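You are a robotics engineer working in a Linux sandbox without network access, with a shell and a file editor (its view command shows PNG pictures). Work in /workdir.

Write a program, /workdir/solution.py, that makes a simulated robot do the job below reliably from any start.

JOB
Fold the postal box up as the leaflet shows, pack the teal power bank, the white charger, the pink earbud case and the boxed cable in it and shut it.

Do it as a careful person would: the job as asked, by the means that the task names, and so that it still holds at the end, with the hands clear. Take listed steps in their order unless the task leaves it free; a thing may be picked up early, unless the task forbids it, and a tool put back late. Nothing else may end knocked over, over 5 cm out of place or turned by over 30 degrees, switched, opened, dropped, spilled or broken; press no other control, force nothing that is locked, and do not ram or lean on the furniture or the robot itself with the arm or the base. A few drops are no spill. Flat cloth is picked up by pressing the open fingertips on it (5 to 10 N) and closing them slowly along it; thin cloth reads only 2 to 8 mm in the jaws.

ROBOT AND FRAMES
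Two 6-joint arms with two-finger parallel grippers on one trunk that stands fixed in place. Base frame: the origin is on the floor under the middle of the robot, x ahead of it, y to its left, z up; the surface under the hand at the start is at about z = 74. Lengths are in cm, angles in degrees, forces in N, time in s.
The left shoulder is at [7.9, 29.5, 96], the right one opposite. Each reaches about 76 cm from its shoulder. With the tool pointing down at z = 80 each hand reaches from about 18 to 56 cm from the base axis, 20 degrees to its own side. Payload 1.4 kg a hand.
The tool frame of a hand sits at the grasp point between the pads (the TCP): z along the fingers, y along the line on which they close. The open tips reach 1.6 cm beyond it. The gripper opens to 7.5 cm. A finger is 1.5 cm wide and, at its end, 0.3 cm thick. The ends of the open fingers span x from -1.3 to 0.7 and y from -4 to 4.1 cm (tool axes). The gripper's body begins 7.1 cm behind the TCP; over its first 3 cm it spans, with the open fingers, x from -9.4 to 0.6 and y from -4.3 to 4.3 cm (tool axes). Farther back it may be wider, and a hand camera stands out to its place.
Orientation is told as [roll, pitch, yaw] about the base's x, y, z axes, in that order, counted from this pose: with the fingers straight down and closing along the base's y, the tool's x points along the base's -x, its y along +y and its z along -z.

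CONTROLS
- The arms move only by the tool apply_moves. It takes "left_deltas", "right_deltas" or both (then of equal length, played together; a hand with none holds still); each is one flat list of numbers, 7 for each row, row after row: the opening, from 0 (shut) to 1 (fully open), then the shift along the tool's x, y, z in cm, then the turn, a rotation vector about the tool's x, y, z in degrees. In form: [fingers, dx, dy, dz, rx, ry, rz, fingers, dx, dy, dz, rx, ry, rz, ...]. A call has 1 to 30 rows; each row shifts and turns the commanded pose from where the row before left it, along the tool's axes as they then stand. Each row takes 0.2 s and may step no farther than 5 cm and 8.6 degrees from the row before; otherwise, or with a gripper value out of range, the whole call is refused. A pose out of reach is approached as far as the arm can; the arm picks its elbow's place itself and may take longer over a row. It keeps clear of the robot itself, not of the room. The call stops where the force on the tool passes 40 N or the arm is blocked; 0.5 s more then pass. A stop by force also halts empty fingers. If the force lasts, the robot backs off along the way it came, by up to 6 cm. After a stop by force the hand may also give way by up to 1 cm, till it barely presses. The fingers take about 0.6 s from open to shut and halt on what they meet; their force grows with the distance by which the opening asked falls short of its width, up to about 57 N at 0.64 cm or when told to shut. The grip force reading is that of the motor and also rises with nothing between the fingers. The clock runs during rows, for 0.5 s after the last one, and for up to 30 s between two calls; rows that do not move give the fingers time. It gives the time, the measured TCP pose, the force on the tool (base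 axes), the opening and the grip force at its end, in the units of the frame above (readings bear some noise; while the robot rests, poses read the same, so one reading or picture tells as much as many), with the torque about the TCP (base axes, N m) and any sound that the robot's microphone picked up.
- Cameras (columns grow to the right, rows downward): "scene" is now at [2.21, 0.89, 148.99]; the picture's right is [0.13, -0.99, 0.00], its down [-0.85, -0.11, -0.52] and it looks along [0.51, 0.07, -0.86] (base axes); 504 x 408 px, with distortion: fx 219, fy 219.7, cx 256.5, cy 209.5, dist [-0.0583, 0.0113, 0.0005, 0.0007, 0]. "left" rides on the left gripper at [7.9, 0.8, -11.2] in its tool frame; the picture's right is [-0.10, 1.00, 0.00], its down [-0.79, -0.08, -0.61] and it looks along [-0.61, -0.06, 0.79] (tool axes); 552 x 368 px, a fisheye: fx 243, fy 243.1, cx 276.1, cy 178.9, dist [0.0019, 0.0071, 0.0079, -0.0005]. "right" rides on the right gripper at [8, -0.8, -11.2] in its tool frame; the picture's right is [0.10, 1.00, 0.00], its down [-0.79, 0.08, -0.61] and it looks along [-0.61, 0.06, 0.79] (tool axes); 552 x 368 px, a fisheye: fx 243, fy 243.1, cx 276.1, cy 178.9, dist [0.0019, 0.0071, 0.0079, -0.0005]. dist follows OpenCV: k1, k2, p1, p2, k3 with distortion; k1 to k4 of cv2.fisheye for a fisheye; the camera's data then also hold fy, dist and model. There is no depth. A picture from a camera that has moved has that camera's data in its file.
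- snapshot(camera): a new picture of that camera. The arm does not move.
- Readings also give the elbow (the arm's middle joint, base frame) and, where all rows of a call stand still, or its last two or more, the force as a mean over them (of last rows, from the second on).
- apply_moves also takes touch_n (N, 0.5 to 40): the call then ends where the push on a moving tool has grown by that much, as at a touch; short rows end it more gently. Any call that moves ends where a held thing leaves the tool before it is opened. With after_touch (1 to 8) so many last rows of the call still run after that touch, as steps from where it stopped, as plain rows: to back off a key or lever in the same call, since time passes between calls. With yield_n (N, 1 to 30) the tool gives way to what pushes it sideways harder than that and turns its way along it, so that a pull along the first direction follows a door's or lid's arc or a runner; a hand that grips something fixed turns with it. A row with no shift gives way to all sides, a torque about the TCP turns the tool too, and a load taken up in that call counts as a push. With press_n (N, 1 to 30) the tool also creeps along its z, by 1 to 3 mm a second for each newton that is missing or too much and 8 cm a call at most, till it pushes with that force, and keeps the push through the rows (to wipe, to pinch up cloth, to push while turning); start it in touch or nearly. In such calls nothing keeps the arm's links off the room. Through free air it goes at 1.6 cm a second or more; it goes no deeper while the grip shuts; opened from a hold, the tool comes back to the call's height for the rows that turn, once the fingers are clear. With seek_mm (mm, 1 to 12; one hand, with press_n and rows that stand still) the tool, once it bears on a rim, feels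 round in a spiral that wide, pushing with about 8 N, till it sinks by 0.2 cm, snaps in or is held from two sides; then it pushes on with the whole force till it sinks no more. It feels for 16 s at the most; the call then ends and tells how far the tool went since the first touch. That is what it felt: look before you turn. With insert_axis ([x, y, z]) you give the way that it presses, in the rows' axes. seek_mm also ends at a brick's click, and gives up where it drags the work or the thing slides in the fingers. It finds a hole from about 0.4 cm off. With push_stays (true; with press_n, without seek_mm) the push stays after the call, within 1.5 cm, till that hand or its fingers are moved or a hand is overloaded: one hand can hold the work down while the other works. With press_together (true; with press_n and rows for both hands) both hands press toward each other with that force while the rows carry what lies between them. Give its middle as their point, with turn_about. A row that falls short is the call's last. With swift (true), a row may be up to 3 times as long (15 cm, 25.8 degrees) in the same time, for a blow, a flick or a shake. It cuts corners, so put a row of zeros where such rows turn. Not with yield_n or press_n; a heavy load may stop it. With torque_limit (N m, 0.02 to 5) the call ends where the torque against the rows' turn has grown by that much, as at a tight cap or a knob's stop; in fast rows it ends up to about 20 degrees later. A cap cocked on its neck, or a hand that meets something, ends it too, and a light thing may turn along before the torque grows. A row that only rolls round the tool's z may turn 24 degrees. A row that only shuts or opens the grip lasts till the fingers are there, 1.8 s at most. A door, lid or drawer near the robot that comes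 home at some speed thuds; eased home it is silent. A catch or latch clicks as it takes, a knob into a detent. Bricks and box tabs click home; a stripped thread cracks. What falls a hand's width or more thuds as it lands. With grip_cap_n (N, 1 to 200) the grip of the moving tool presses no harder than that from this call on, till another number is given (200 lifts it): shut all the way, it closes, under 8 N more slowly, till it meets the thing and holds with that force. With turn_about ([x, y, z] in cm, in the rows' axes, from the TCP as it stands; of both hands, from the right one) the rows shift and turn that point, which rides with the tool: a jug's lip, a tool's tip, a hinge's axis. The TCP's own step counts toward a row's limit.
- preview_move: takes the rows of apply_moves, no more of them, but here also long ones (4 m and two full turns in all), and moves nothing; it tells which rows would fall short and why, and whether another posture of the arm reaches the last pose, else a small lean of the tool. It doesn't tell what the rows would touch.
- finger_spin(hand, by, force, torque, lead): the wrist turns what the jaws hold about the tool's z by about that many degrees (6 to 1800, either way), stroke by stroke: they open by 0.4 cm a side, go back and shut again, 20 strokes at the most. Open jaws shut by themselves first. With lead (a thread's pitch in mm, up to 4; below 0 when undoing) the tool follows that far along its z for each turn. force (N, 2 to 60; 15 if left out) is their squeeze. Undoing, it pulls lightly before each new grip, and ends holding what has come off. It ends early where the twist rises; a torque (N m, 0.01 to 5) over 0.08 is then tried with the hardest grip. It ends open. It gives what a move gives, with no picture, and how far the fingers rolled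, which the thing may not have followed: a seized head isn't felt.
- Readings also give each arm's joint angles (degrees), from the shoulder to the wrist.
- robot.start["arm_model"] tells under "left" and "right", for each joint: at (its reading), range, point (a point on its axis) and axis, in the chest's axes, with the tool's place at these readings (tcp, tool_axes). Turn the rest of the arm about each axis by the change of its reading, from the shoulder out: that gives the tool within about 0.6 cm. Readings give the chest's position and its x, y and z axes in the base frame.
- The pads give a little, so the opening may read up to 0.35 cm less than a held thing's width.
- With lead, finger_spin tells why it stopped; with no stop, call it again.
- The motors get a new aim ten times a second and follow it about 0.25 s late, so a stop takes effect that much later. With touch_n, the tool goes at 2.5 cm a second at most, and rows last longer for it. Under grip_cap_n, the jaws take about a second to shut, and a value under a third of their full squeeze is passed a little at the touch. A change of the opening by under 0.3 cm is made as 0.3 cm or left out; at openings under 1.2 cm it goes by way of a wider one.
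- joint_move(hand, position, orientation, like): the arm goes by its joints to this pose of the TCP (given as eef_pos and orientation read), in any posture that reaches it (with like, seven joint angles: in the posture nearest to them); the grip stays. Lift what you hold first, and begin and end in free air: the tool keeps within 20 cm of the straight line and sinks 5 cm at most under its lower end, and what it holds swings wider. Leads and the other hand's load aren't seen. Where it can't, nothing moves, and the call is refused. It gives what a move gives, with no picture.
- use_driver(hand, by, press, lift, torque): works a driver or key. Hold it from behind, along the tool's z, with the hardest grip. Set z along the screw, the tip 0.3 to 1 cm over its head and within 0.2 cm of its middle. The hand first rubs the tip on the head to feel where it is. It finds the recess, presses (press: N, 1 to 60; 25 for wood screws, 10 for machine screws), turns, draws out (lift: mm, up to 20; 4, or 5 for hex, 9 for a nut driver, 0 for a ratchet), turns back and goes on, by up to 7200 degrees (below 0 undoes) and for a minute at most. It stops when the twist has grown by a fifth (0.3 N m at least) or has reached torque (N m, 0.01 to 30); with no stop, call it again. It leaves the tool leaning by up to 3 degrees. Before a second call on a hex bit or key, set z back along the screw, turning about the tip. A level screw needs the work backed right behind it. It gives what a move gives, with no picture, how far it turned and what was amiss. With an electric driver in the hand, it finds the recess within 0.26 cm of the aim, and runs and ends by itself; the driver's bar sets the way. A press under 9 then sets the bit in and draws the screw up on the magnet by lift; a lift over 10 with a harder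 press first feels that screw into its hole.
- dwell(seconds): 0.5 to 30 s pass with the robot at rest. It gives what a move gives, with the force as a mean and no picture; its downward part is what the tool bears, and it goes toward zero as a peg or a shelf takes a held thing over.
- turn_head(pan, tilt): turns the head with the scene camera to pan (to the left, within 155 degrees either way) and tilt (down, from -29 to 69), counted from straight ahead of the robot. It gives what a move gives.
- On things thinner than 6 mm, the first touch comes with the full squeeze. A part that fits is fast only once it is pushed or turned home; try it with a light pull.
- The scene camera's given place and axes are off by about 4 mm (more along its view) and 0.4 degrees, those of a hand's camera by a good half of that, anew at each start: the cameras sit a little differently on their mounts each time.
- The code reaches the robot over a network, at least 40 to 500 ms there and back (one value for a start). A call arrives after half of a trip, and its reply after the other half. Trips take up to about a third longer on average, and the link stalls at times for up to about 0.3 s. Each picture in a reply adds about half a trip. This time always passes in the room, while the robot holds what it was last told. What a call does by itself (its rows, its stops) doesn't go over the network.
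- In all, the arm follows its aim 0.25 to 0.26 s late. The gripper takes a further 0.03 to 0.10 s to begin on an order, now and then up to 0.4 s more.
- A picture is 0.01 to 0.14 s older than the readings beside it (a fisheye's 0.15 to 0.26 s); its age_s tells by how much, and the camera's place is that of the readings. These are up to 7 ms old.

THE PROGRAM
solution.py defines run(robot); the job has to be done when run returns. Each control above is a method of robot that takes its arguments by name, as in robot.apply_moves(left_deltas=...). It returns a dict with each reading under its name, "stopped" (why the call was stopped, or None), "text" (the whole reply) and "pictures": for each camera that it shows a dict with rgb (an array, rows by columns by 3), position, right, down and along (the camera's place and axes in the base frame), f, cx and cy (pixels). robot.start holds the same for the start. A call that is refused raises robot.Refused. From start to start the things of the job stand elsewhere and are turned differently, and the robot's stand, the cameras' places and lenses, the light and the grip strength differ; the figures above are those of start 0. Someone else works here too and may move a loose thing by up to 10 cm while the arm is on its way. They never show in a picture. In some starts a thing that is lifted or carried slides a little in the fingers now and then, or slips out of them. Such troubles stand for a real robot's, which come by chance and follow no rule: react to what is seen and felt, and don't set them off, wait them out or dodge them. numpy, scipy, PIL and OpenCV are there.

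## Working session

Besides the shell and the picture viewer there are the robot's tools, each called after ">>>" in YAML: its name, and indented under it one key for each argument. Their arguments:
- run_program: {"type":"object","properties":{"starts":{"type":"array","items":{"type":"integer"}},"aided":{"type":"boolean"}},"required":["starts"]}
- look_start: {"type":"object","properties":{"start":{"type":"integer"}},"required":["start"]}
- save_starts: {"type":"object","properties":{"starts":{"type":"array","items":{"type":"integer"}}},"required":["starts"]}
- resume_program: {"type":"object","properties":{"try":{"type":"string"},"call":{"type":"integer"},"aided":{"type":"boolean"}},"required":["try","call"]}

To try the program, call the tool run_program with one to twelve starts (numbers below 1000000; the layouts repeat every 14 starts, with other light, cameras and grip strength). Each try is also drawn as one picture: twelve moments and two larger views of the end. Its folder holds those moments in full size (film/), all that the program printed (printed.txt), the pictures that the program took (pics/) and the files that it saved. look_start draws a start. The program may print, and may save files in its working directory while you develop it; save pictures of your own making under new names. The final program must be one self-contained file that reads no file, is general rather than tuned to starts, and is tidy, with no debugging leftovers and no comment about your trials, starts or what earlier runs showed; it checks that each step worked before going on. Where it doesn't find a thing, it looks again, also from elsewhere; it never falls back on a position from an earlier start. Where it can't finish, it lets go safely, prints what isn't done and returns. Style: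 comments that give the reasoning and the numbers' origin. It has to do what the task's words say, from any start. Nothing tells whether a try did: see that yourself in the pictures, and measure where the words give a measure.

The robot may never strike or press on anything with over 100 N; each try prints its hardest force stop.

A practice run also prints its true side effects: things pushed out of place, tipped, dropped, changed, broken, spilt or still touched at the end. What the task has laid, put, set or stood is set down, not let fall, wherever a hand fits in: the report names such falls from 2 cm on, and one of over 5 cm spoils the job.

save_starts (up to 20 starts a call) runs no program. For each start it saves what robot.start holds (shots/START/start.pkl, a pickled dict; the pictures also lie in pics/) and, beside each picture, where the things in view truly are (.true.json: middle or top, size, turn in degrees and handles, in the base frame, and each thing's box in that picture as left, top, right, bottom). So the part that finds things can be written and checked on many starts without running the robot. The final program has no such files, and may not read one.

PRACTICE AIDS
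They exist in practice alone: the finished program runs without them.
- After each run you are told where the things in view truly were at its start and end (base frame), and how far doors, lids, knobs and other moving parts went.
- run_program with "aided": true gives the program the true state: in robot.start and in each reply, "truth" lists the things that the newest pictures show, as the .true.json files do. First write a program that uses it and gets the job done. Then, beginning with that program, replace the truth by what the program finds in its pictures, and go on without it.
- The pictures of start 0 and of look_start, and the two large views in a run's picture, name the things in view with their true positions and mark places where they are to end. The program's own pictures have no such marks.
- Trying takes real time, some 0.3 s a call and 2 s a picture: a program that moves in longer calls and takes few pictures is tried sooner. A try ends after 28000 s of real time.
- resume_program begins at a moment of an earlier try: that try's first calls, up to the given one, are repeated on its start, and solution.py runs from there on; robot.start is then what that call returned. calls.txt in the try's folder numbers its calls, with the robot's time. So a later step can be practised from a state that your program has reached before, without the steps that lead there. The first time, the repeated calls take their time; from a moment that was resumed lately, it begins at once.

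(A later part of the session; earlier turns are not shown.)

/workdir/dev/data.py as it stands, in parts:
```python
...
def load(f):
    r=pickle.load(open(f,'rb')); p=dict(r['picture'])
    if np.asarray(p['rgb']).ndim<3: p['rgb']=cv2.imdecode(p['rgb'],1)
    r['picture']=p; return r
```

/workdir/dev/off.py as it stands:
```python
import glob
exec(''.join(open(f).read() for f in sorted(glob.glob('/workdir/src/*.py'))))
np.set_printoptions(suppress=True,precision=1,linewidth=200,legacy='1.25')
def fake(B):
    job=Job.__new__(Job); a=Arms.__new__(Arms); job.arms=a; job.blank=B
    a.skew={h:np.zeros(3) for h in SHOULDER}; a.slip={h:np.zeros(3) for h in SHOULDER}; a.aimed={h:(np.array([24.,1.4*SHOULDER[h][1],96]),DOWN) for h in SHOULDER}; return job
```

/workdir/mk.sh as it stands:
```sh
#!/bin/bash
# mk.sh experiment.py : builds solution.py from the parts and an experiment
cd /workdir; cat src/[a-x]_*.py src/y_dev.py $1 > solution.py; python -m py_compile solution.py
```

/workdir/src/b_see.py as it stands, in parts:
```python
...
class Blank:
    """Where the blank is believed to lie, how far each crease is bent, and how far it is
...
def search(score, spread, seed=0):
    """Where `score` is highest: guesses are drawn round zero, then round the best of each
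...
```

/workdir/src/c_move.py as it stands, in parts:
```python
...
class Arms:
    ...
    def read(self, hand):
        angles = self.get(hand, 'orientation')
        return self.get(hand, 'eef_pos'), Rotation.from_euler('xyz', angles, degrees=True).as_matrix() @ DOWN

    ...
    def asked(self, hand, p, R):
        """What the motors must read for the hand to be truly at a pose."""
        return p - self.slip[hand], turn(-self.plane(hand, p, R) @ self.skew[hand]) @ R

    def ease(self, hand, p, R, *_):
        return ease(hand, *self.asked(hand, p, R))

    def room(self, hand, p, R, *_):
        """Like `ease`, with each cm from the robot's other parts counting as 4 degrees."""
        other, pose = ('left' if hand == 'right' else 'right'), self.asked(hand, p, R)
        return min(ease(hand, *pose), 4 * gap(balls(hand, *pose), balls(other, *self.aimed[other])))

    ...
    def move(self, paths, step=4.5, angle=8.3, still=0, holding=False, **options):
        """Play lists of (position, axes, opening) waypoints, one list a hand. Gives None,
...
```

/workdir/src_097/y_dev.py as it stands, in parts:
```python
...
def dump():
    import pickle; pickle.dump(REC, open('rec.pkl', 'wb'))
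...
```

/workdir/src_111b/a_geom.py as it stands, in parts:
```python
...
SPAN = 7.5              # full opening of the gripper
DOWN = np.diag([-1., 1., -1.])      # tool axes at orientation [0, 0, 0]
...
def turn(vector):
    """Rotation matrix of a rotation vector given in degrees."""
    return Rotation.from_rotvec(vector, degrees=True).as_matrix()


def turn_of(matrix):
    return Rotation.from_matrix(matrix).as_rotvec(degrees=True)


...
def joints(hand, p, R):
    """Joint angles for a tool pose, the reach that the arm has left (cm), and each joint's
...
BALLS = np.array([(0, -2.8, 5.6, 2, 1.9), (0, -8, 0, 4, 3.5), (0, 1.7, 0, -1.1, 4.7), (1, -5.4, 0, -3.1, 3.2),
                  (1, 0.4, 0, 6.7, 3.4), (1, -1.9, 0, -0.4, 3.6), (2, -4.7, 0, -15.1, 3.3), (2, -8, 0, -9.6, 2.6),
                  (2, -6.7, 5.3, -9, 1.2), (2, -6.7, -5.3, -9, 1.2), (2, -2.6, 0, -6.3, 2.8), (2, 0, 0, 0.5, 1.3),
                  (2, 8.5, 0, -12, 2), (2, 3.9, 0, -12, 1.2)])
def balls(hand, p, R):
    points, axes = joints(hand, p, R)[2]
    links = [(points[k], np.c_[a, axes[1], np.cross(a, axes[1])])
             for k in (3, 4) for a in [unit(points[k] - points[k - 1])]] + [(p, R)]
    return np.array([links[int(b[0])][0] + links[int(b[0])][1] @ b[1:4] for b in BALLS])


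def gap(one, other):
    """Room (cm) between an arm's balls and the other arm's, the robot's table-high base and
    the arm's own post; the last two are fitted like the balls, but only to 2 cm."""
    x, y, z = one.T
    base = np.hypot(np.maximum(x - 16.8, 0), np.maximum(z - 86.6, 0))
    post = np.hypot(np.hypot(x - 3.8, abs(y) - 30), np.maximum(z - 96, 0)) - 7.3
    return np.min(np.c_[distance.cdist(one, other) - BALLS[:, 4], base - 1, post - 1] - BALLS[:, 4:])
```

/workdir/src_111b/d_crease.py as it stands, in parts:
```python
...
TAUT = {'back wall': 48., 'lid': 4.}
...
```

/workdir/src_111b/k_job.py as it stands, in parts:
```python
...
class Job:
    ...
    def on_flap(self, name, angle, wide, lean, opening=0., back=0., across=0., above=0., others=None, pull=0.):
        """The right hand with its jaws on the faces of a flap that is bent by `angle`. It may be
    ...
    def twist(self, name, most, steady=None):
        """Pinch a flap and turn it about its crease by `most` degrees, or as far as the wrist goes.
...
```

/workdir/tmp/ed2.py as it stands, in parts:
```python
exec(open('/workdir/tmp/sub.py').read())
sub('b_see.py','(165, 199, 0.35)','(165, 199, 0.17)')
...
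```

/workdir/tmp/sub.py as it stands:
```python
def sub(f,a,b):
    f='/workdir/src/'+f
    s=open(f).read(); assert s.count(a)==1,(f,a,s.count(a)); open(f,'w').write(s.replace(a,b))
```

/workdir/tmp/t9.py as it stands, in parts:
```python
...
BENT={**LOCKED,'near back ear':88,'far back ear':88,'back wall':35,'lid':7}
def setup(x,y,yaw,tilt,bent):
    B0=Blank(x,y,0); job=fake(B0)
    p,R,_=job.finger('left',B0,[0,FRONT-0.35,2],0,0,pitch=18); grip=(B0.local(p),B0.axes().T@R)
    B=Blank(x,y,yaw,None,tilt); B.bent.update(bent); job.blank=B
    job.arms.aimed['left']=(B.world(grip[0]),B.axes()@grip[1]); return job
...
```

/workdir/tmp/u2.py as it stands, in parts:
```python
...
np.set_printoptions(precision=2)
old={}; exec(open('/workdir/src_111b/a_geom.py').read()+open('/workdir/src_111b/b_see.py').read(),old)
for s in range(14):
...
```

```bash
cd /workdir; grep -n "stock" runs/111_start50/detail.txt | head -3; awk '/== stock/{c++} c>=1 && c<=5' runs/111_start50/detail.txt | grep -v " NO" | cut -c1-150 | head -50; echo; awk '/== stock/{c++} c>=1 && c<=6' runs/111_start53/detail.txt | grep -v " NO" | cut -c1-150 | head -50
```

```text
132:== stock call 732
144:== stock call 753
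156:== stock call 786
== stock call 732
  v62 l c735 0.93 at 39.9,-8.1,-0 err[-0.1  0.9  0.5] [-4.9 -0.4  1.4] [-1.3 -0.1  0.3]
   item teal  [0.82] [67.8 14.1 74.7] 102 [68.8, 14.3, 75.7] -80 
   item white [0.71] [59.9 13.6 74.7] 102 [60.9, 12.8, 75.7] -80 
   item pink  [0.81] [52.8 11.6 74.7] -81 [53.6, 11.7, 75.7] -80 
   item boxed [0.77] [44.9 10.1 74.7] 98 [45.7, 10.3, 75.6] -80 
   item boxed [0.86] [44.7 10.6 74.7] 99 [45.7, 10.3, 75.6] -80 
  v66 l c748 0.82 at 39.7,-8.2,-0 err[-0.3  0.8  0.5] [-3.8 -1.5  1.3] [-1.3 -0.1  0.5]
== stock call 753
  v67 l c756 0.91 at 40.0,-8.1,-1 err[-0.   0.9  0.4] [-4.4 -0.6  1.3] [-1.3 -0.1  0.3]
   item boxed [0.82] [43.9 -4.7 74.3] -3 [43.6, -5.6, 75.2] 0 
   item teal  [0.81] [67.6 14.4 74.7] 102 [68.8, 14.3, 75.7] -80 
   item white [0.7] [59.8 13.8 74.7] 103 [60.9, 12.8, 75.7] -80 
   item pink  [0.78] [52.7 11.7 74.7] -82 [53.6, 11.7, 75.7] -80 
   item pink  [0.83] [52.7 11.7 74.7] 100 [53.6, 11.7, 75.7] -80 
  v71 l c770 0.81 at 37.2,-13.9,14 err[-0.3  1.   0. ] [-5.2 -1.1  1.1] [-1.2 -0.1  0. ]
  v72 l c779 0.86 at 37.0,-13.8,14 err[-0.4  0.8  0.9] [-4.3 -1.9  1.4] [-1.3 -0.1  1.2]
== stock call 786
  v73 l c789 0.91 at 39.5,-7.3,-0 err[-0.3  0.9 -0. ] [-5.2 -0.6  1.3] [-1.3 -0.1  0.2]
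   item pink  [0.82] [35.4 -3.5 74.3] -15 [35.5, -4.5, 75.3] -14 
   item boxed [0.89] [43.4 -4.1 74.3] -1 [43.3, -4.9, 75.2] 0 
   item teal  [0.84] [67.8 14.1 74.7] 102 [68.8, 14.3, 75.7] -80 
   item white [0.67] [60.  13.7 74.7] 102 [60.9, 12.8, 75.7] -80 
== stock call 795
  v77 l c798 0.90 at 39.6,-7.3,0 err[-0.2  0.9  0. ] [-5.1 -0.5  1.3] [-1.3 -0.1  0.2]
   item pink  [0.83] [35.5 -3.5 74.3] 163 [35.5, -4.5, 75.3] -14 
   item boxed [0.9] [43.5 -4.  74.3] -2 [43.3, -4.9, 75.2] 0 
   item teal  [0.8] [67.6 14.2 74.7] -78 [68.8, 14.3, 75.7] -80 
   item white [0.69] [59.9 13.7 74.7] 103 [60.9, 12.8, 75.7] -80 
== stock call 804
  v81 l c807 0.90 at 39.7,-7.3,-0 err[-0.1  0.9 -0. ] [-5.1 -0.6  1.3] [-1.3 -0.1  0.1]
   item pink  [0.82] [35.5 -3.5 74.3] -15 [35.5, -4.5, 75.3] -14 
   item boxed [0.92] [43.5 -4.  74.3] -2 [43.3, -4.9, 75.2] 0 
   item teal  [0.81] [67.8 14.2 74.7] 102 [68.8, 14.3, 75.7] -80 
   item white [0.69] [60.  13.7 74.7] 103 [60.9, 12.8, 75.7] -80 

== stock call 665
  v56 l c668 0.92 at 39.2,-7.9,1 err[-0.1 -0.2 -0.2] [ 1.2  1.4 -0.4] [-0.1  0.7 -0.5]
   item teal  [0.84] [68.8  9.6 74.7] 89 [68.8, 9.2, 75.7] 268 
   item white [0.69] [61.  10.8 74.7] -90 [60.8, 9.4, 75.7] 268 
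   item pink  [0.78] [53.6 10.3 74.7] 86 [53.5, 9.8, 75.7] 268 
   item boxed [0.74] [45.7 10.7 74.7] 85 [45.5, 10.1, 75.6] 268 
   item boxed [0.8] [45.6 10.5 74.7] -92 [45.5, 10.1, 75.6] 268 
  v60 l c682 0.84 at 39.2,-7.9,1 err[-0.1 -0.2  0.1] [ 0.8  1.7 -0.2] [-0.1  0.7 -0.6]
== stock call 688
  v61 l c691 0.92 at 39.1,-8.0,1 err[-0.2 -0.3 -0.1] [ 1.2  1.5 -0.2] [-0.1  0.7 -0.5]
   item boxed [0.97] [43.3 -4.5 74.3] 0 [43.2, -4.2, 75.2] 0 
   item teal  [0.84] [68.8  9.8 74.7] 89 [68.8, 9.2, 75.7] 268 
   item white [0.69] [61.  10.8 74.7] -91 [60.8, 9.4, 75.7] 268 
   item pink  [0.78] [53.6 10.3 74.7] 88 [53.5, 9.8, 75.7] 268 
   item pink  [0.77] [53.6 10.2 74.7] 88 [53.5, 9.8, 75.7] 268 
  v65 l c705 0.92 at 39.3,-8.0,1 err[-0.  -0.3 -0. ] [ 1.4  1.6 -0.2] [-0.1  0.7 -0.4]
== stock call 711
  v66 l c714 0.90 at 39.1,-7.8,1 err[-0.1 -0.3  0.7] [ 0.9  1.5 -0.1] [-0.1  0.7 -0.5]
   item pink  [0.82] [35.7 -3.9 74.3] -1 [35.8, -3.7, 75.3] 0 
   item boxed [0.94] [43.4 -4.4 74.3] -1 [43.2, -4.1, 75.2] 0 
   item teal  [0.84] [68.8  9.5 74.7] -90 [68.8, 9.2, 75.7] 268 
   item white [0.71] [60.9 10.7 74.7] 90 [60.8, 9.4, 75.7] 268 
   item white [0.51] [60.9 10.2 74.7] 90 [60.8, 9.4, 75.7] 268 
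== stock call 724
  v70 l c727 0.91 at 36.8,-9.1,8 err[-0.1 -0.2 -0.6] [ 1.2  1.1 -0.9] [-0.   0.8 -0.5]
   item pink  [0.86] [33.  -5.7 74.3] 9 [32.9, -5.6, 75.3] 8 
   item boxed [0.95] [40.6 -5.3 74.3] 9 [40.3, -5.0, 75.2] 8 
   item teal  [0.83] [68.9  9.6 74.7] -92 [68.8, 9.2, 75.7] 268 
   item white [0.68] [48.9 11.2 74.7] -96 [48.7, 9.5, 75.7] 268 
   item white [0.69] [48.8 10.9 74.7] -94 [48.7, 9.5, 75.7] 268 
  v74 l c741 0.82 at 36.5,-9.3,9 err[-0.4 -0.4 -0.1] [ 1.3  1.4 -0.3] [-0.1  0.7 -0.8]
  v75 l c751 0.88 at 37.0,-9.0,9 err[ 0.1 -0.1 -0. ] [ 0.7  1.4 -0.4] [-0.1  0.7 -0.3]
== stock call 758
  v76 l c761 0.92 at 38.7,-7.4,0 err[-0.1 -0.4  0. ] [ 1.1  1.4 -0.2] [-0.1  0.7 -0.4]
   item white [0.69] [ 34.2 -10.4  74.3] 90 [34.1, -11.0, 75.3] 270 
   item pink  [0.82] [35.4 -3.5 74.3] 179 [35.4, -3.2, 75.3] -1 
   item boxed [0.96] [43.1 -3.9 74.3] -1 [42.9, -3.5, 75.2] -1 
   item teal  [0.86] [68.8  9.6 74.7] 88 [68.8, 9.2, 75.7] 268 
   item teal  [0.83] [68.9  8.9 74.7] 89 [68.8, 9.2, 75.7] 268 
== stock call 772
  v80 l c775 0.93 at 38.3,-7.6,1 err[-0.1 -0.4  0.1] [ 1.1  1.4 -0.5] [-0.1  0.7 -0.5]
   item white [0.65] [ 33.8 -10.7  74.3] -90 [33.8, -11.3, 75.3] -89 
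   item pink  [0.84] [34.9 -3.7 74.3] 0 [34.9, -3.4, 75.3] 1 
   item boxed [0.94] [42.5 -4.1 74.3] 2 [42.3, -3.6, 75.2] 1 
   item teal  [0.89] [53.7 10.1 74.7] 88 [53.7, 9.7, 75.7] 268 
   item teal  [0.79] [53.6 10.3 74.7] 88 [53.7, 9.7, 75.7] 268 
  v84 l c790 0.76 at 38.5,-7.5,1 err[ 0.1 -0.3  0. ] [ 1.9  1.1 -0.2] [-0.1  0.7 -0.5]
```

```bash
cd /workdir; cat tmp/t9.py; for s in 42 45 46 47 48 49 50 51 52 53; do echo "-- $s"; awk '/== near wing/{c++} /== tuck|== stock/{if(c)exit} c>=1' runs/111_start$s/detail.txt | grep -v "^  v.* l " | cut -c1-175 | head -6; done
```

```text
exec(open('/workdir/dev/off.py').read())
DEV.update(dry=True,loud=False)
BENT={**LOCKED,'near back ear':88,'far back ear':88,'back wall':35,'lid':7}
def setup(x,y,yaw,tilt,bent):
    B0=Blank(x,y,0); job=fake(B0)
    p,R,_=job.finger('left',B0,[0,FRONT-0.35,2],0,0,pitch=18); grip=(B0.local(p),B0.axes().T@R)
    B=Blank(x,y,yaw,None,tilt); B.bent.update(bent); job.blank=B
    job.arms.aimed['left']=(B.world(grip[0]),B.axes()@grip[1]); return job
for pose in ((39,-5,-46,19),(40.5,-5,-46,19),(42,-5,-46,19),(39,-7.5,-46,19),(39,-5,-46,0),(39,-5,-46,10),(39,-5,-25,10),(39,-8,0,0)):
  for bw,ld in ((35,7),(30,3),(42,10)):
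    job=setup(*pose,{**BENT,'back wall':bw,'lid':ld})
    print(pose,bw,ld,job.hem('far wing',.8),job.hem('near wing',.8), round(job.arms.room('left',*job.arms.aimed['left'])))
-- 42
== near wing call 594
near wing 0 to 176 (1, 18) 7
   STOP travel<twist<fold_in stopped in row 13 (right hand): the arm was blocked (forearm on the robot's body); the commanded pose is now t
  v51 r c597 0.74 at 40.7,-5.4,-46 t15 err[ 1. -1. -1.] [ 5.5  2.1 -2.4] [-0.2  0.   0.2]
  closed 0.2
  v52 r c608 0.80 at 40.2,-5.5,-46 t13 err[ 0.4 -1.5  0.6] [ 0.5 -4.3 -1.8] [-0.1  0.1  0.2] tuck 0/-5 near wing 89/89
-- 45
== near wing call 562
near wing 0 to 176 (1, 26) 8
   STOP travel<twist<fold_in right hand OOR: row 11 (row 11: the arm would meet the robot's body; short by 1.2 cm and 5.0 degrees)
  v46 r c565 0.78 at 38.9,-5.5,-46 t14 err[ 0.4  0.1 -0.8] [ 0.1 -1.8 -1.9] [0.  0.  0.1] tuck 0/-6
   STOP settle<twist<fold_in right hand OOR: row 1 (row 1: the arm would meet the robot's body; short by 1.3 cm and 2.0 degrees)
   STOP twist<fold_in<fold_lid_flaps right hand OOR: row 1 (row 1: the arm would meet the robot's body; short by 1.3 cm and 1.0 degrees)
-- 46
== near wing call 682
near wing 0 to 176 (1, 26) 8
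   STOP travel<twist<fold_in right hand OOR: row 11 (row 11: the arm would meet the robot's body; short by 1.8 cm and 7.0 degrees)
  v55 r c685 0.79 at 39.1,-5.3,-45 t13 err[-0.4  0.3 -0.3] [-3.9  0.4  0.1] [ 0.   0.1 -0.1] tuck 0/-7
   STOP settle<twist<fold_in right hand OOR: row 1 (row 1: the arm would meet the robot's body; short by 1.1 cm and 1.0 degrees)
   STOP twist<fold_in<fold_lid_flaps right hand OOR: row 1 (row 1: the arm would meet the robot's body; short by 1.3 cm and 1.0 degrees)
-- 47
== near wing call 766
near wing 0 to 176 (1, 18) 7
   STOP travel<twist<fold_in right hand OOR: row 11 (row 11: the arm would meet the robot's body; short by 0.4 cm and 2.0 degrees)
  v68 r c769 0.82 at 39.7,-5.0,-46 t15 err[-0.3  0.3 -0.8] [ 1.8 -0.5 -0.4] [-0.   0.1  0.2] tuck 0/-6
  closed 0.2
  v69 r c780 0.82 at 40.1,-4.7,-47 t15 err[-0.1  0.2  1.4] [-1.3 -1.8  0.4] [-0.   0.1  0.2] back wall 39/33 lid -3/6 tuck 0/-6 near wing 89/88
-- 48
== near wing call 655
near wing 0 to 176 (1, 26) 8
   STOP travel<twist<fold_in right hand OOR: row 10 (row 10: the arm would meet the robot's body; short by 0.7 cm and 3.0 degrees)
  v53 r c658 0.83 at 38.1,-4.5,-46 t13 err[-1.4  0.4 -0.8] [-6.   0.5 -0.4] [ 0.1 -0.2 -0.2] tuck 0/-7
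   STOP settle<twist<fold_in right hand OOR: row 1 (row 1: the arm would meet the robot's body; short by 1.3 cm and 2.0 degrees)
   STOP twist<fold_in<fold_lid_flaps right hand OOR: row 1 (row 1: the arm would meet the robot's body; short by 1.3 cm and 2.0 degrees)
-- 49
== near wing call 592
near wing 0 to 176 (1, 18) 7
   STOP travel<twist<fold_in right hand OOR: row 11 (row 11: the arm would meet the robot's body; short by 0.6 cm and 3.0 degrees)
  v51 r c595 0.74 at 40.1,-5.7,-45 t14 err[ 0.9 -0.8 -0.2] [ 1.9  2.  -1.5] [-0.2  0.1 -0. ] tuck 0/-8
  closed 0.2
  v52 r c607 0.80 at 39.9,-5.3,-46 t14 err[ 0.5 -0.6 -0.2] [ 2.6 -2.  -1. ] [-0.2  0.1  0. ] back wall 43/37 lid -5/4 tuck 0/-8 near wing 91/88
-- 50
== near wing call 700
near wing 0 to 176 (1, 26) 8
   STOP travel<twist<fold_in right hand OOR: row 13 (row 13: the arm would meet the robot's body; short by 2.6 cm and 4.0 degrees)
  v58 r c703 0.84 at 39.8,-7.8,-45 t13 err[-0.5 -0.1  0.1] [-0.4 -3.5  2.9] [0.1 0.1 0.2]
   STOP settle<twist<fold_in right hand OOR: row 3 (row 3: the arm would meet the robot's body; short by 0.7 cm and 1.0 degrees)
  closed 0.2
-- 51
== near wing call 545
near wing 0 to 176 (1, 26) 7
   STOP travel<twist<fold_in right hand OOR: row 11 (row 11: the arm would meet the robot's body; short by 0.9 cm and 4.0 degrees)
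  v47 r c548 0.80 at 38.6,-5.1,-45 t15 err[-0.9  0.6 -1.1] [-3.1 -0.9  0. ] [ 0.1 -0.1 -0.1] tuck 0/-6
   STOP settle<twist<fold_in right hand OOR: row 1 (row 1: the arm would meet the robot's body; short by 1.4 cm and 1.0 degrees)
   STOP twist<fold_in<fold_lid_flaps right hand OOR: row 1 (row 1: the arm would meet the robot's body; short by 1.4 cm and 1.0 degrees)
-- 52
== near wing call 584
near wing 0 to 176 (1, 26) 8
   STOP travel<twist<fold_in right hand OOR: row 11 (row 11: the arm would meet the robot's body; short by 0.8 cm and 4.0 degrees)
  v48 r c587 0.83 at 39.4,-5.5,-45 t13 err[ 0.6 -0.2 -1.2] [-0.2 -0.  -2.3] [-0.2  0.   0.1]
   STOP settle<twist<fold_in right hand OOR: row 1 (row 1: the arm would meet the robot's body; short by 1.3 cm and 1.0 degrees)
   STOP twist<fold_in<fold_lid_flaps right hand OOR: row 1 (row 1: the arm would meet the robot's body; short by 1.3 cm and 1.0 degrees)
-- 53
== near wing call 632
near wing 0 to 176 (1, 26) 8
   STOP travel<twist<fold_in right hand OOR: row 13 (row 13: the arm would meet the robot's body; short by 0.8 cm and 1.0 degrees)
  v52 r c635 0.84 at 40.0,-9.9,-46 t15 err[ 0.8 -1.1 -1.3] [ 2.7  2.4 -3.7] [-0.2 -0.1  0.2]
  closed 0.2
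  v53 r c645 0.87 at 39.9,-9.8,-46 t13 err[ 0.3 -0.9  0.5] [-0.7 -2.5 -3.3] [-0.2 -0.   0.2] back wall 42/36 lid 1/7 near wing 90/89
```

```bash
cd /workdir; cat > tmp/u7.py <<'E'
exec(open('/workdir/tmp/t9.py').read().split('for pose in')[0])
def show(pose,bw,ld,lean,sk=(0,0,0)):
    job=setup(*pose,{**BENT,'back wall':bw,'lid':ld}); job.arms.skew['right']=np.array(sk,float)
    for back in (4,0):
        p,R,_=job.on_flap('near wing',0,1,lean,0,back); P=job.arms.asked('right',p,R); b=balls('right',*P)
        x,y,z=b.T; base=np.hypot(np.maximum(x-16.8,0),np.maximum(z-86.6,0))-1-BALLS[:,4]; post=np.hypot(np.hypot(x-3.8,abs(y)-30),np.maximum(z-96,0))-8.3-BALLS[:,4]
        k,j=base.argmin(),post.argmin()
        print(pose,bw,ld,lean,back,p,joints('right',*P)[0].round(),'base',k,base[k].round(1),b[k],'post',j,post[j].round(1),b[j])
for lean in (10,18,26): show((39,-5,-46,14),35,7,lean)
show((39,-5,-46,19),35,7,10); show((42,-5,-46,14),35,7,18); show((42,-5,-46,17),35,7,18); show((42,-5,-40,17),35,7,18)
E
python tmp/u7.py; ls tmp/*.py | tr '\n' ' '; grep -l preview_move tmp/*.py dev/*.py exp*/*.py 2>/dev/null
```

```text
(39, -5, -46, 14) 35 7 10 4 [ 14.5 -10.9  97.4] [ 99. -23. 133.  58. 123. -36.] base 11 8.1 [ 14.8 -10.8  97. ] post 12 8.1 [ 13.5 -20.6 108.4]
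(39, -5, -46, 14) 35 7 10 0 [16.6 -9.9 94.1] [ 92. -20. 139.  45. 122. -43.] base 11 4.8 [16.8 -9.7 93.7] post 12 7.9 [ 15.6 -19.5 105.1]
(39, -5, -46, 14) 35 7 18 4 [ 14.1 -10.3  97.2] [101. -12. 128.  63. 128. -28.] base 11 7.9 [ 14.4 -10.2  96.8] post 12 8.4 [ 11.5 -18.9 108.9]
(39, -5, -46, 14) 35 7 18 0 [16.5 -9.7 94.1] [ 95. -11. 135.  50. 127. -36.] base 11 4.8 [16.8 -9.6 93.7] post 12 7.9 [ 13.8 -18.3 105.7]
(39, -5, -46, 14) 35 7 26 4 [13.7 -9.6 97. ] [103.  -2. 123.  68. 131. -20.] base 11 7.7 [14.  -9.6 96.6] post 12 9.0 [  9.5 -17.  109. ]
(39, -5, -46, 14) 35 7 26 0 [16.3 -9.5 94. ] [ 97.  -2. 130.  56. 132. -28.] base 11 4.7 [16.7 -9.5 93.6] post 12 8.2 [ 12.2 -16.8 106. ]
(39, -5, -46, 19) 35 7 10 4 [16.1 -9.4 99.9] [ 91. -18. 123.  63. 118. -44.] base 11 10.6 [16.3 -9.3 99.5] post 12 12.5 [ 15.8 -18.4 111.6]
(39, -5, -46, 19) 35 7 10 0 [17.9 -8.6 96.5] [ 86. -16. 129.  52. 117. -49.] base 11 7.3 [18.2 -8.5 96.1] post 12 11.9 [ 17.7 -17.6 108.1]
(42, -5, -46, 14) 35 7 18 4 [ 17.1 -10.3  97.2] [ 93. -15. 130.  57. 127. -38.] base 11 8.0 [ 17.4 -10.2  96.8] post 12 9.8 [ 14.5 -18.9 108.9]
(42, -5, -46, 14) 35 7 18 0 [19.5 -9.7 94.1] [ 87. -13. 136.  44. 126. -46.] base 11 5.4 [19.8 -9.6 93.7] post 12 9.7 [ 16.8 -18.3 105.7]
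(42, -5, -46, 17) 35 7 18 4 [18.  -9.4 98.8] [ 90. -13. 124.  60. 124. -42.] base 11 9.6 [18.3 -9.3 98.4] post 12 12.5 [ 15.8 -17.6 110.8]
(42, -5, -46, 17) 35 7 18 0 [20.2 -8.9 95.5] [ 84. -11. 131.  48. 123. -49.] base 11 7.0 [20.5 -8.9 95.1] post 12 12.1 [ 18.1 -17.1 107.6]
(42, -5, -40, 17) 35 7 18 4 [ 18.6 -11.9  98.8] [ 88. -23. 131.  58. 123. -51.] base 11 9.7 [ 18.8 -11.8  98.4] post 8 9.5 [  6.5 -12.  101.6]
(42, -5, -40, 17) 35 7 18 0 [ 20.8 -11.2  95.5] [ 82. -21. 138.  46. 121. -58.] base 11 7.2 [ 21.  -11.1  95.1] post 8 9.9 [  8.7 -11.3  98.4]
tmp/a.py tmp/c.py tmp/d_old.py tmp/d_old2.py tmp/e.py tmp/ear.py tmp/ed.py tmp/ed1.py tmp/ed2.py tmp/full.py tmp/o.py tmp/o2.py tmp/o3.py tmp/p.py tmp/r.py tmp/sub.py tmp/sw.py tmp/t.py tmp/t1.py tmp/t10.py tmp/t2.py tmp/t3.py tmp/t4.py tmp/t5.py tmp/t6.py tmp/t7.py tmp/t7b.py tmp/t8.py tmp/t9.py tmp/ti.py tmp/tv2.py tmp/u1.py tmp/u2.py tmp/u3.py tmp/u4.py tmp/u5.py tmp/u6.py tmp/u7.py tmp/var0.py tmp/var1.py tmp/z.py tmp/p.py
dev/e_preview.py
```

```bash
cd /workdir; cat dev/e_preview.py | head -40; cat tmp/p.py | head -40
```

```text
def run(robot):
    import pickle, re
    a = Arms(robot); rng = np.random.default_rng(2); out = []
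    park = {'left': np.array([30., 36, 94]), 'right': np.array([30., -36, 94])}
    def orient(s):
        la = rng.uniform(0, 360); lean = turn(np.array([cos(la), sin(la), 0]) * rng.uniform(0, 25)) @ turn(X * -s * rng.uniform(0, 35))
        return lean @ turn(Z * (rng.uniform(-110, 110) - s * 35)) @ DOWN
    for n in range(50):
        h, o, s = ('left', 'right', 1) if n % 2 else ('right', 'left', -1)
        a.move({k: [(park[k], DOWN, SPAN)] for k in park})
        while True:
            c = np.array([rng.uniform(28, 44), rng.uniform(-8, 2) * s, 88.]); Ro = orient(-s)
            if ease(o, c, Ro) > 8: break
        if a.move({o: [(c, Ro, 0 if n % 4 < 2 else SPAN)]}): continue
        k = 0
        while k < 20:
            az = rng.uniform(0, 180); d = np.array([cos(az), s * sin(az), rng.uniform(-0.2, 0.2)]); R = orient(s)
            P = [(c + d * j, R) for j in range(30, 0, -1)]
            P = [q for q in P if ease(h, *q) > 5]
            if len(P) < 15: continue
            p, R = a.aimed[h]; rows = []
            for q, S in P:
                rows += [1., *map(float, R.T @ (q - p)), *map(float, turn_of(R.T @ S))]; p, R = q, S
            try: t = robot.preview_move(**{h + '_deltas': rows})['text']
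            except robot.Refused as e: t = 'refused ' + str(e)
            out.append((h, P, a.read(o), a.opening[o], t)); k += 1
    pickle.dump(out, open('pv.pkl', 'wb'))
def run(robot):
    import pickle
    a = Arms(robot); rng = np.random.default_rng(2); out = []
    park = {'left': np.array([30., 40, 94]), 'right': np.array([40., -30, 94])}
    a.move({k: [(park[k], DOWN, SPAN)] for k in park})
    h = 'right'
    while len(out) < 500:
        la = rng.uniform(0, 360); R = turn(X * rng.uniform(-10, 60)) @ turn(Y * rng.uniform(-50, 30)) @ turn(Z * rng.uniform(-180, 180)) @ DOWN
        c = np.array([44, rng.uniform(-42, 0), rng.uniform(77, 94)])
        P = [(c - X * j, R) for j in range(30)]
        P = [q for q in P if ease(h, *q) > 3]
        if len(P) < 12 or P[-1][0][0] > 24: continue
        p, R = a.aimed[h]; rows = []
        for q, S in P:
            rows += [1., *map(float, R.T @ (q - p)), *map(float, turn_of(R.T @ S))]; p, R = q, S
        try: t = robot.preview_move(**{h + '_deltas': rows})['text']
        except robot.Refused as e: t = 'refused ' + str(e)
        out.append((h, P, t))
    pickle.dump(out, open('pv.pkl', 'wb'))
```

```bash
cd /workdir; cat > tmp/pw.py <<'E'
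OPTIONS={}
def run(robot):
    import pickle
    job = Job(robot); a = job.arms; rng = np.random.default_rng(2); out = []
    park = {'left': np.array([30., 40, 94]), 'right': np.array([30., -14, 99])}
    a.move({k: [(park[k], DOWN, SPAN)] for k in park})
    h = 'right'
    while len(out) < 220:
        B = Blank(46, rng.uniform(-12, -2), rng.uniform(-55, -35), None, rng.uniform(10, 22)); B.bent.update({'back wall': rng.uniform(28, 50), 'lid': rng.uniform(2, 10)}); job.blank = B
        p, R, _ = job.on_flap('near wing', rng.choice([0, 0, 30, 170]), 1, rng.uniform(8, 30), 0, 4); R = turn(rng.normal(0, 3, 3)) @ R
        P = [(p - X * j * 0.6, R) for j in range(28)]
        P = [q for q in P if ease(h, *q) > 2]
        if len(P) < 14: continue
        p, R = a.aimed[h]; rows = []
        for q, S in P:
            rows += [1., *map(float, R.T @ (q - p)), *map(float, turn_of(R.T @ S))]; p, R = q, S
        try: t = robot.preview_move(**{h + '_deltas': rows})['text']
        except robot.Refused as e: t = 'refused ' + str(e)
        out.append((h, P, t))
    pickle.dump(out, open('pv.pkl', 'wb'))
E
./mk.sh tmp/pw.py
```

```text
(no output)
```

>>> run_program:
  starts: [0]
  aided: true

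```text
start 0: the program ran to its end; ended at 28 s after 221 calls; force stops 0; side effects: none; picture: runs/112_start0/film.png
truly, at the start (base frame, cm): postal box middle [42.1, -12.9, 74.1], turned 176.0 degrees; teal power bank middle [62.7, 11.8, 75.7], turned 148.0 degrees; postal box inside top [42.0, -13.1, 74.3], turned 176.0 degrees; white charger middle [55.9, 16.0, 75.7], turned 148.0 degrees; pink earbud case middle [49.6, 20.0, 75.7], turned 148.0 degrees; boxed cable middle [42.8, 24.2, 75.6], turned 148.0 degrees; postal box right side middle [30.5, -12.1, 74.1], turned to 0.0 degrees (shut 90.0, open 0.0); postal box right front ear middle [31.3, -0.9, 74.1], turned to -0.0 degrees (shut 90.0, open 0.0); postal box front wall middle [42.8, -1.8, 74.1], turned to -0.0 degrees (shut 90.0, open 0.0); postal box wall top middle [43.0, 0.9, 74.1], turned to -0.0 degrees (shut 90.0, open 0.0); postal box inner wall middle [43.2, 3.6, 74.1], turned to 0.0 degrees (shut 90.0, open 0.0); postal box right back ear middle [29.8, -23.1, 74.1], turned to 0.0 degrees (shut 90.0, open 0.0); postal box back wall middle [41.3, -23.9, 74.1], turned to -0.0 degrees (shut 90.0, open 0.0); work tray middle [52.9, 18.4, 74.3], turned 148.0 degrees; postal box left side middle [53.6, -13.7, 74.1], turned to 0.0 degrees (shut 90.0, open 0.0); postal box left front ear middle [54.4, -2.5, 74.1], turned to -0.0 degrees (shut 90.0, open 0.0)
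truly, at the end (base frame, cm): postal box middle [42.1, -12.9, 74.1], turned 176.0 degrees; teal power bank middle [62.7, 11.8, 75.7], turned 148.0 degrees; postal box inside top [42.0, -13.1, 74.3], turned 176.0 degrees; white charger middle [55.9, 16.0, 75.7], turned 148.0 degrees; pink earbud case middle [49.6, 20.0, 75.7], turned 148.0 degrees; boxed cable middle [42.8, 24.2, 75.6], turned 148.0 degrees; postal box right side middle [30.5, -12.1, 74.1], turned to 0.0 degrees (shut 90.0, open 0.0); postal box right back ear middle [29.8, -23.1, 74.1], turned to 0.0 degrees (shut 90.0, open 0.0); postal box right front ear middle [31.3, -0.9, 74.1], turned to -0.0 degrees (shut 90.0, open 0.0); postal box back wall middle [41.3, -23.9, 74.1], turned to -0.0 degrees (shut 90.0, open 0.0); postal box front wall middle [42.8, -1.8, 74.1], turned to -0.0 degrees (shut 90.0, open 0.0); postal box wall top middle [43.0, 0.9, 74.1], turned to -0.0 degrees (shut 90.0, open 0.0); postal box inner wall middle [43.2, 3.6, 74.1], turned to 0.0 degrees (shut 90.0, open 0.0); postal box right lid wing middle [30.0, -34.0, 74.1], turned to 0.0 degrees (shut 90.0, open 0.0); postal box left side middle [53.6, -13.7, 74.1], turned to 0.0 degrees (shut 90.0, open 0.0); postal box lid middle [40.5, -34.5, 74.1], turned to 0.0 degrees (shut 90.0, open 0.0)
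truly, parts that move: postal box right side turns from 90 (shut) to 0 (open) degrees: 0 at the start, 0 to 0 on the way, 0 at the end; postal box right front ear turns from 90 (shut) to 0 (open) degrees: -0 at the start, -0 to -0 on the way, -0 at the end; postal box front wall turns from 90 (shut) to 0 (open) degrees: -0 at the start, -0 to -0 on the way, -0 at the end; postal box wall top turns from 90 (shut) to 0 (open) degrees: -0 at the start, -0 to -0 on the way, -0 at the end; postal box inner wall turns from 90 (shut) to 0 (open) degrees: 0 at the start, 0 to 0 on the way, 0 at the end; postal box right back ear turns from 90 (shut) to 0 (open) degrees: 0 at the start, 0 to 0 on the way, 0 at the end; postal box back wall turns from 90 (shut) to 0 (open) degrees: -0 at the start, -0 to -0 on the way, -0 at the end; postal box left side turns from 90 (shut) to 0 (open) degrees: 0 at the start, 0 to 0 on the way, 0 at the end
```

```bash
cd /workdir; cat > tmp/u8.py <<'E'
exec(open('/workdir/dev/off.py').read())
import pickle
D=pickle.load(open('runs/112_start0/pv.pkl','rb')); print(D[0][2][:600]); ok=[];bad=[]
for h,P,t in D:
    m=re.search(r"row (\d+)[^\n]*?body",t)
    if not m: 
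        if 'row' not in t: ok+=P
        continue
    k=int(m[1])-1
    if k>0: ok+=P[:k]; bad.append(P[k])
print(len(ok),len(bad))
Bo=np.array([balls('right',*q) for q in ok]); Bb=np.array([balls('right',*q) for q in bad]); r=BALLS[:,4]
for b in Bb[:14]: k=(np.hypot(b[:,0],b[:,1])-r).argmin(); print(k,b[k],(np.hypot(b[:,0],b[:,1])-r)[k].round(1),end=' | ')
from scipy.optimize import minimize
def g(B,q): return (np.hypot(B[...,0]-q[0],B[...,1])-q[1]-r).min(axis=-1)
res=minimize(lambda q:np.mean(np.abs(g(Bb,q)+.3)),[0,8],method='Nelder-Mead'); print(res.x,res.fun, np.percentile(g(Bb,res.x),[0,5,25,50,75,95,100]),np.percentile(g(Bo,res.x),[0,1,5,10]))
E
python tmp/u8.py
```

```text
every row is in reach
1856 106
2 [  2.3   2.1 121. ] -1.6 | 2 [  1.7  -2.  121.2] -2.1 | 2 [  2.3   1.2 120.9] -2.1 | 2 [  1.5  -2.3 118.5] -2.0 | 12 [  3.6 -18.7 104.9] 17.0 | 4 [  3.6 -18.1 107. ] 15.0 | 12 [  9.3 -26.1 103.2] 25.7 | 2 [  2.4  -0.2 118.2] -2.3 | 4 [  0.1  -3.9 109.1] 0.5 | 5 [  2.4   0.8 112.9] -1.1 | 4 [  0.6  -3.9 105.7] 0.5 | 4 [  0.4   0.8 113.7] -2.5 | 4 [  0.4   0.8 111. ] -2.5 | 4 [ -2.   -5.5 106.6] 2.5 | [-92088330.8  92088326.1] 1.7352026088901285 [-8.9 -3.  -0.8 -0.3  0.1  7.5 15. ] [-8.2 -2.6 -0.1  0.6]
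```

```bash
cd /workdir; cat >> tmp/u8.py <<'E'
print()
near=g(Bb,[-10,6])<5; print(near.sum())
for x0 in (-8,-12,-20,-60):
    res=minimize(lambda q:np.mean(np.abs(g(Bb[near],[x0,q[0]])+.3)),[-x0-3],method='Nelder-Mead'); q=[x0,res.x[0]]
    print(q,round(res.fun,2), np.percentile(g(Bb[near],q),[0,5,25,50,75,95,100]),np.percentile(g(Bo,q),[0,1,5,10]))
for b,q in zip(Bb[~near],np.array(bad,object)[~near]): print(q[0],joints('right',*q)[0].round(),b[12],round(gap(b,b+100),1))
exec(open('/workdir/tmp/t9.py').read().split('for pose in')[0].split('\n',1)[1])
for pose,lean in (((39,-5,-46,14),26),((39,-5,-46,14),18),((39,-5,-46,14),10),((39,-5,-46,19),10),((42,-5,-46,15),26),((42,-5,-46,15),18),((42,-5,-42,15),18)):
    job=setup(*pose,BENT); p,R,_=job.on_flap('near wing',0,1,lean,0,4); b=balls('right',p,R); k=(b[:,0]-r).argmin(); print(pose,lean,k,b[k],(b[:,0]-r).min().round(1),g(b,[-20,15.5]).round(1))
E
python tmp/u8.py | tail -n +3
```

```text
2 [  2.3   2.1 121. ] -1.6 | 2 [  1.7  -2.  121.2] -2.1 | 2 [  2.3   1.2 120.9] -2.1 | 2 [  1.5  -2.3 118.5] -2.0 | 12 [  3.6 -18.7 104.9] 17.0 | 4 [  3.6 -18.1 107. ] 15.0 | 12 [  9.3 -26.1 103.2] 25.7 | 2 [  2.4  -0.2 118.2] -2.3 | 4 [  0.1  -3.9 109.1] 0.5 | 5 [  2.4   0.8 112.9] -1.1 | 4 [  0.6  -3.9 105.7] 0.5 | 4 [  0.4   0.8 113.7] -2.5 | 4 [  0.4   0.8 111. ] -2.5 | 4 [ -2.   -5.5 106.6] 2.5 | [-92088330.8  92088326.1] 1.7352026088901285 [-8.9 -3.  -0.8 -0.3  0.1  7.5 15. ] [-8.2 -2.6 -0.1  0.6]

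89
[-8, 5.35968017578125] 0.64 [-2.3 -1.9 -0.7 -0.3  0.1  0.6  4.9] [-1.8 -0.8  0.4  1.1]
[-12, 9.088165283203127] 0.69 [-3.4 -2.1 -0.9 -0.3  0.2  0.7  1.9] [-2.9 -0.9  0.3  1.1]
[-20, 16.56265258789062] 0.85 [-4.1 -2.6 -0.8 -0.3  0.5  1.   1.3] [-3.4 -1.2  0.3  1.1]
[-60, 55.74399261474609] 0.68 [-7.5 -2.8 -0.6 -0.3  0.1  0.7  1.3] [-6.9 -2.1  0.3  1. ]Traceback (most recent call last):
  File "/workdir/tmp/u8.py", line 22, in <module>
    for b,q in zip(Bb[~near],np.array(bad,object)[~near]): print(q[0],joints('right',*q)[0].round(),b[12],round(gap(b,b+100),1))
                             ~~~~~~~~^^^^^^^^^^^^
ValueError: could not broadcast input array from shape (3,3) into shape (3,)
```

```bash
cd /workdir; sed -i 's/np.array(bad,object)\[~near\]/[q for q,n in zip(bad,near) if not n]/' tmp/u8.py; python tmp/u8.py | tail -n +10
```

```text
[ 14.7 -17.1  95.4] [ 11. -63. 152.  61.  62.  55.] [  3.6 -18.7 104.9] 1.5
[ 18.3 -22.1  94.9] [101. -62. 156.  69. 134. -40.] [ 15.9 -32.6 104.9] -2.2
[ 20.3 -22.8  94. ] [-18. -30. 145.  59.  50.  10.] [  9.3 -26.1 103.2] -0.4
[ 22.9 -23.7  94.3] [-24. -14. 140.  59.  42.   2.] [ 12.3 -28.6 103.2] 0.9
[ 20.5 -22.1  95.7] [ 73. -65. 154.  60. 118. -77.] [ 19.5 -31.2 107.2] -1.7
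[ 18.2 -25.7  97.9] [-28. -21. 132.  82.  53.  -9.] [  8.7 -30.1 108.3] 3.0
[ 14.1 -23.3  98.1] [-17. -36. 135.  84.  60.   6.] [  5.3 -26.1 109.5] 3.0
[ 15.6 -21.9  98.2] [-15. -28. 136.  82.  53.   4.] [  7.3 -26.7 109.4] 4.0
[ 16.8 -22.1  96.8] [-19. -48. 144.  72.  54.  20.] [  5.6 -23.1 106.3] 2.2
[ 15.  -20.3  97.9] [-16. -51. 144.  76.  48.  14.] [  3.4 -23.7 106.3] 1.8
[ 16.2 -20.2  96.5] [-13. -50. 147.  68.  50.  18.] [  4.5 -23.5 104.9] 0.7
[  8.3 -17.3  97. ] [132. -29. 138.  77. 129.   3.] [  7.5 -28.2 106.9] 1.3
[ 18.2 -21.5  95. ] [103. -55. 156.  68. 135. -42.] [ 15.8 -30.8 106.3] -2.2
[ 14.7 -20.9  96.7] [ 99. -35. 139.  76. 127.   2.] [  8.6 -30.5 106.1] 0.9
[ 20.3 -24.3  94.3] [-25.  -6. 136.  71.  47.  -4.] [ 12.2 -30.1 105.2] 2.1
[ 15.4 -19.6  94. ] [112. -54. 155.  66. 133. -23.] [ 13.9 -31.2 103. ] -0.1
[ 14.3 -17.6  95. ] [  9. -50. 149.  62.  59.  38.] [  4.1 -21.  105.1] 2.5
(39, -5, -46, 14) 26 0 [ -4.6  -8.8 117.8] -6.5 0.3
(39, -5, -46, 14) 18 0 [ -3.2 -12.8 119.1] -5.1 1.7
(39, -5, -46, 14) 10 0 [ -1.7 -16.7 119.8] -3.6 3.9
(39, -5, -46, 19) 10 0 [  0.1 -14.  122.8] -1.8 6.7
(42, -5, -46, 15) 26 0 [ -1.4  -8.5 118.5] -3.3 3.1
(42, -5, -46, 15) 18 0 [ -0.2 -12.4 119.6] -2.1 5.9
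(42, -5, -42, 15) 18 0 [  0.1 -15.4 119.5] -1.8 6.9
```

```bash
cd /workdir; cat > tmp/ed3.py <<'E'
exec(open('/workdir/tmp/sub.py').read())
sub('a_geom.py','''    """Room (cm) between an arm's balls and the other arm's, the robot's table-high base and
    the arm's own post; the last two are fitted like the balls, but only to 2 cm."""''','''    """Room (cm) between an arm's balls and the other arm's, the robot's table-high base, the
    arm's own post and the mast behind; the last three are fitted like the balls, but only to 2 cm."""''')
sub('a_geom.py','base - 1, post - 1]','base - 1, post - 1, x + 4]')
E
python tmp/ed3.py; cat > tmp/t11.py <<'E'
exec(open('/workdir/tmp/t9.py').read().split('for pose in')[0])
for pose in ((41,-5,-46,15),(42.5,-5,-46,14),(42.5,-5,-46,17),(42.5,-9,-46,15),(42.5,-5,-42,16),(44,-5,-46,15),(44,-9,-46,15),(41,-5,-46,19),(41,-9,-46,19)):
  out=[]
  for bw,ld in ((30,3),(42,10)):
   for sk in ((4,-3,-2.5),(-4,3,2.5)):
    job=setup(*pose,{**BENT,'back wall':bw,'lid':ld}); job.arms.skew['right']=np.array(sk,float)
    for name in ('far wing','near wing'):
        r=job.twist(name,176,TAUT); out.append(f'{r[0]}/{r[1][1]}/{r[2]-r[1][1]//2}' if r[2]>0 else '-')
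    out.append('|')
  print(pose,*out,round(job.arms.room('left',*job.arms.aimed['left'])))
E
python tmp/t11.py
```

```text
(41, -5, -46, 15) 176/10/12 - | 176/18/12 - | 176/10/12 176/18/12 | 176/18/12 176/26/9 | 45
(42.5, -5, -46, 14) 176/10/12 - | 176/18/12 176/10/6 | 176/10/12 176/18/12 | 176/18/12 176/26/11 | 41
(42.5, -5, -46, 17) 176/10/8 - | 176/10/12 176/10/9 | 176/10/8 176/10/12 | 176/10/12 176/18/12 | 39
(42.5, -9, -46, 15) 176/10/8 - | 176/18/10 176/10/7 | 176/10/8 176/18/12 | 176/18/10 176/26/10 | 29
(42.5, -5, -42, 16) 176/10/8 176/10/6 | 176/10/12 176/10/10 | 176/10/7 176/18/9 | 176/10/12 176/18/12 | 45
(44, -5, -46, 15) 176/10/11 176/10/6 | 176/18/10 176/18/7 | 176/10/11 176/18/10 | 176/18/10 176/18/12 | 33
(44, -9, -46, 15) 176/10/7 176/10/7 | 176/18/8 176/18/7 | 176/10/7 176/18/12 | 176/18/8 176/26/10 | 14
(41, -5, -46, 19) 176/10/5 - | 176/10/12 176/10/7 | 176/10/5 176/10/12 | 176/10/12 176/18/9 | 42
(41, -9, -46, 19) 27/10/12 - | 176/10/12 176/10/8 | - 176/10/12 | 176/10/12 176/18/11 | 36
```

```bash
cd /workdir; cat > tmp/t11.py <<'E'
exec(open('/workdir/tmp/t9.py').read().split('for pose in')[0])
for xyy in ((43.5,-5,-44),(43.5,-9,-44),(44,-4,-42),(44,-8,-42)):
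 for tilt in (12,15,18,21):
  out=[]; pose=(*xyy,tilt)
  for bw,ld in ((26,2),(33,5),(44,10)):
   for sk in ((4,-3,-2.5),(-4,3,2.5)):
    job=setup(*pose,{**BENT,'back wall':bw,'lid':ld}); job.arms.skew['right']=np.array(sk,float)
    for name in ('far wing','near wing'):
        r=job.twist(name,176,TAUT); out.append(f'{r[1][1]}/{r[2]-r[1][1]//2}' if r[2]>0 and r[0]>170 else '-')
    out.append('|')
  print(pose,*out,round(job.arms.room('left',*job.arms.aimed['left'])))
E
python tmp/t11.py; grep -h "== far wing" -B2 runs/111_*/detail.txt | grep -o "back wall [0-9]*/[0-9]*\( lid -\?[0-9]*/-\?[0-9]*\)\?" | tr '\n' ';'
```

```text
(43.5, -5, -44, 12) 10/11 - | 18/12 - | 10/11 10/7 | 18/12 18/7 | 10/11 26/8 | 18/12 26/12 | 42
(43.5, -5, -44, 15) 10/10 - | 18/9 10/6 | 10/10 10/11 | 18/9 26/7 | 10/7 18/11 | 18/9 26/8 | 40
(43.5, -5, -44, 18) - 10/6 | 10/12 10/9 | - 10/12 | 10/12 18/11 | - 10/12 | 10/12 18/11 | 38
(43.5, -5, -44, 21) - 10/6 | 10/6 10/12 | - 10/6 | 10/6 10/12 | - 10/6 | 10/6 10/12 | 35
(43.5, -9, -44, 12) - - | 18/12 - | - 10/8 | 18/12 18/8 | - 26/10 | 18/10 26/12 | 29
(43.5, -9, -44, 15) - - | 18/7 - | - 10/11 | 18/7 26/7 | - 18/12 | 18/5 26/10 | 26
(43.5, -9, -44, 18) - 10/5 | 10/10 18/5 | - 10/12 | 10/10 18/12 | - 10/12 | 10/10 18/12 | 23
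(43.5, -9, -44, 21) - 10/8 | 10/5 10/11 | - 10/8 | 10/5 10/12 | - 10/8 | - 10/12 | 19
(44, -4, -42, 12) 10/9 - | 18/12 - | 10/9 10/10 | 18/12 18/10 | 10/9 18/12 | 18/12 26/12 | 44
(44, -4, -42, 15) 10/8 - | 10/12 10/6 | 10/8 18/8 | 10/12 18/12 | 10/6 18/10 | 10/12 18/12 | 42
(44, -4, -42, 18) - 10/8 | 10/12 18/7 | - 10/12 | 10/12 18/10 | - 10/12 | 10/12 18/10 | 40
(44, -4, -42, 21) - 10/5 | - 10/12 | - 10/5 | - 10/12 | - 10/5 | - 10/12 | 38
(44, -8, -42, 12) - - | 18/11 - | - 18/5 | 18/11 26/6 | - 26/9 | 18/9 26/12 | 34
(44, -8, -42, 15) - - | 18/5 - | - 18/9 | 18/5 26/9 | - 18/11 | 10/7 26/9 | 32
(44, -8, -42, 18) - - | 10/8 18/8 | - 10/12 | 10/8 18/12 | - 10/12 | 10/8 18/12 | 29
(44, -8, -42, 21) - 10/7 | - 10/12 | - 10/7 | - 10/12 | - 10/7 | - 10/12 | 26
back wall 36/35;back wall 25/22;back wall 38/38;back wall 37/38;back wall 36/37;back wall 36/36;back wall 37/37;back wall 37/37;back wall 37/37;back wall 36/36;back wall 38/37;
```

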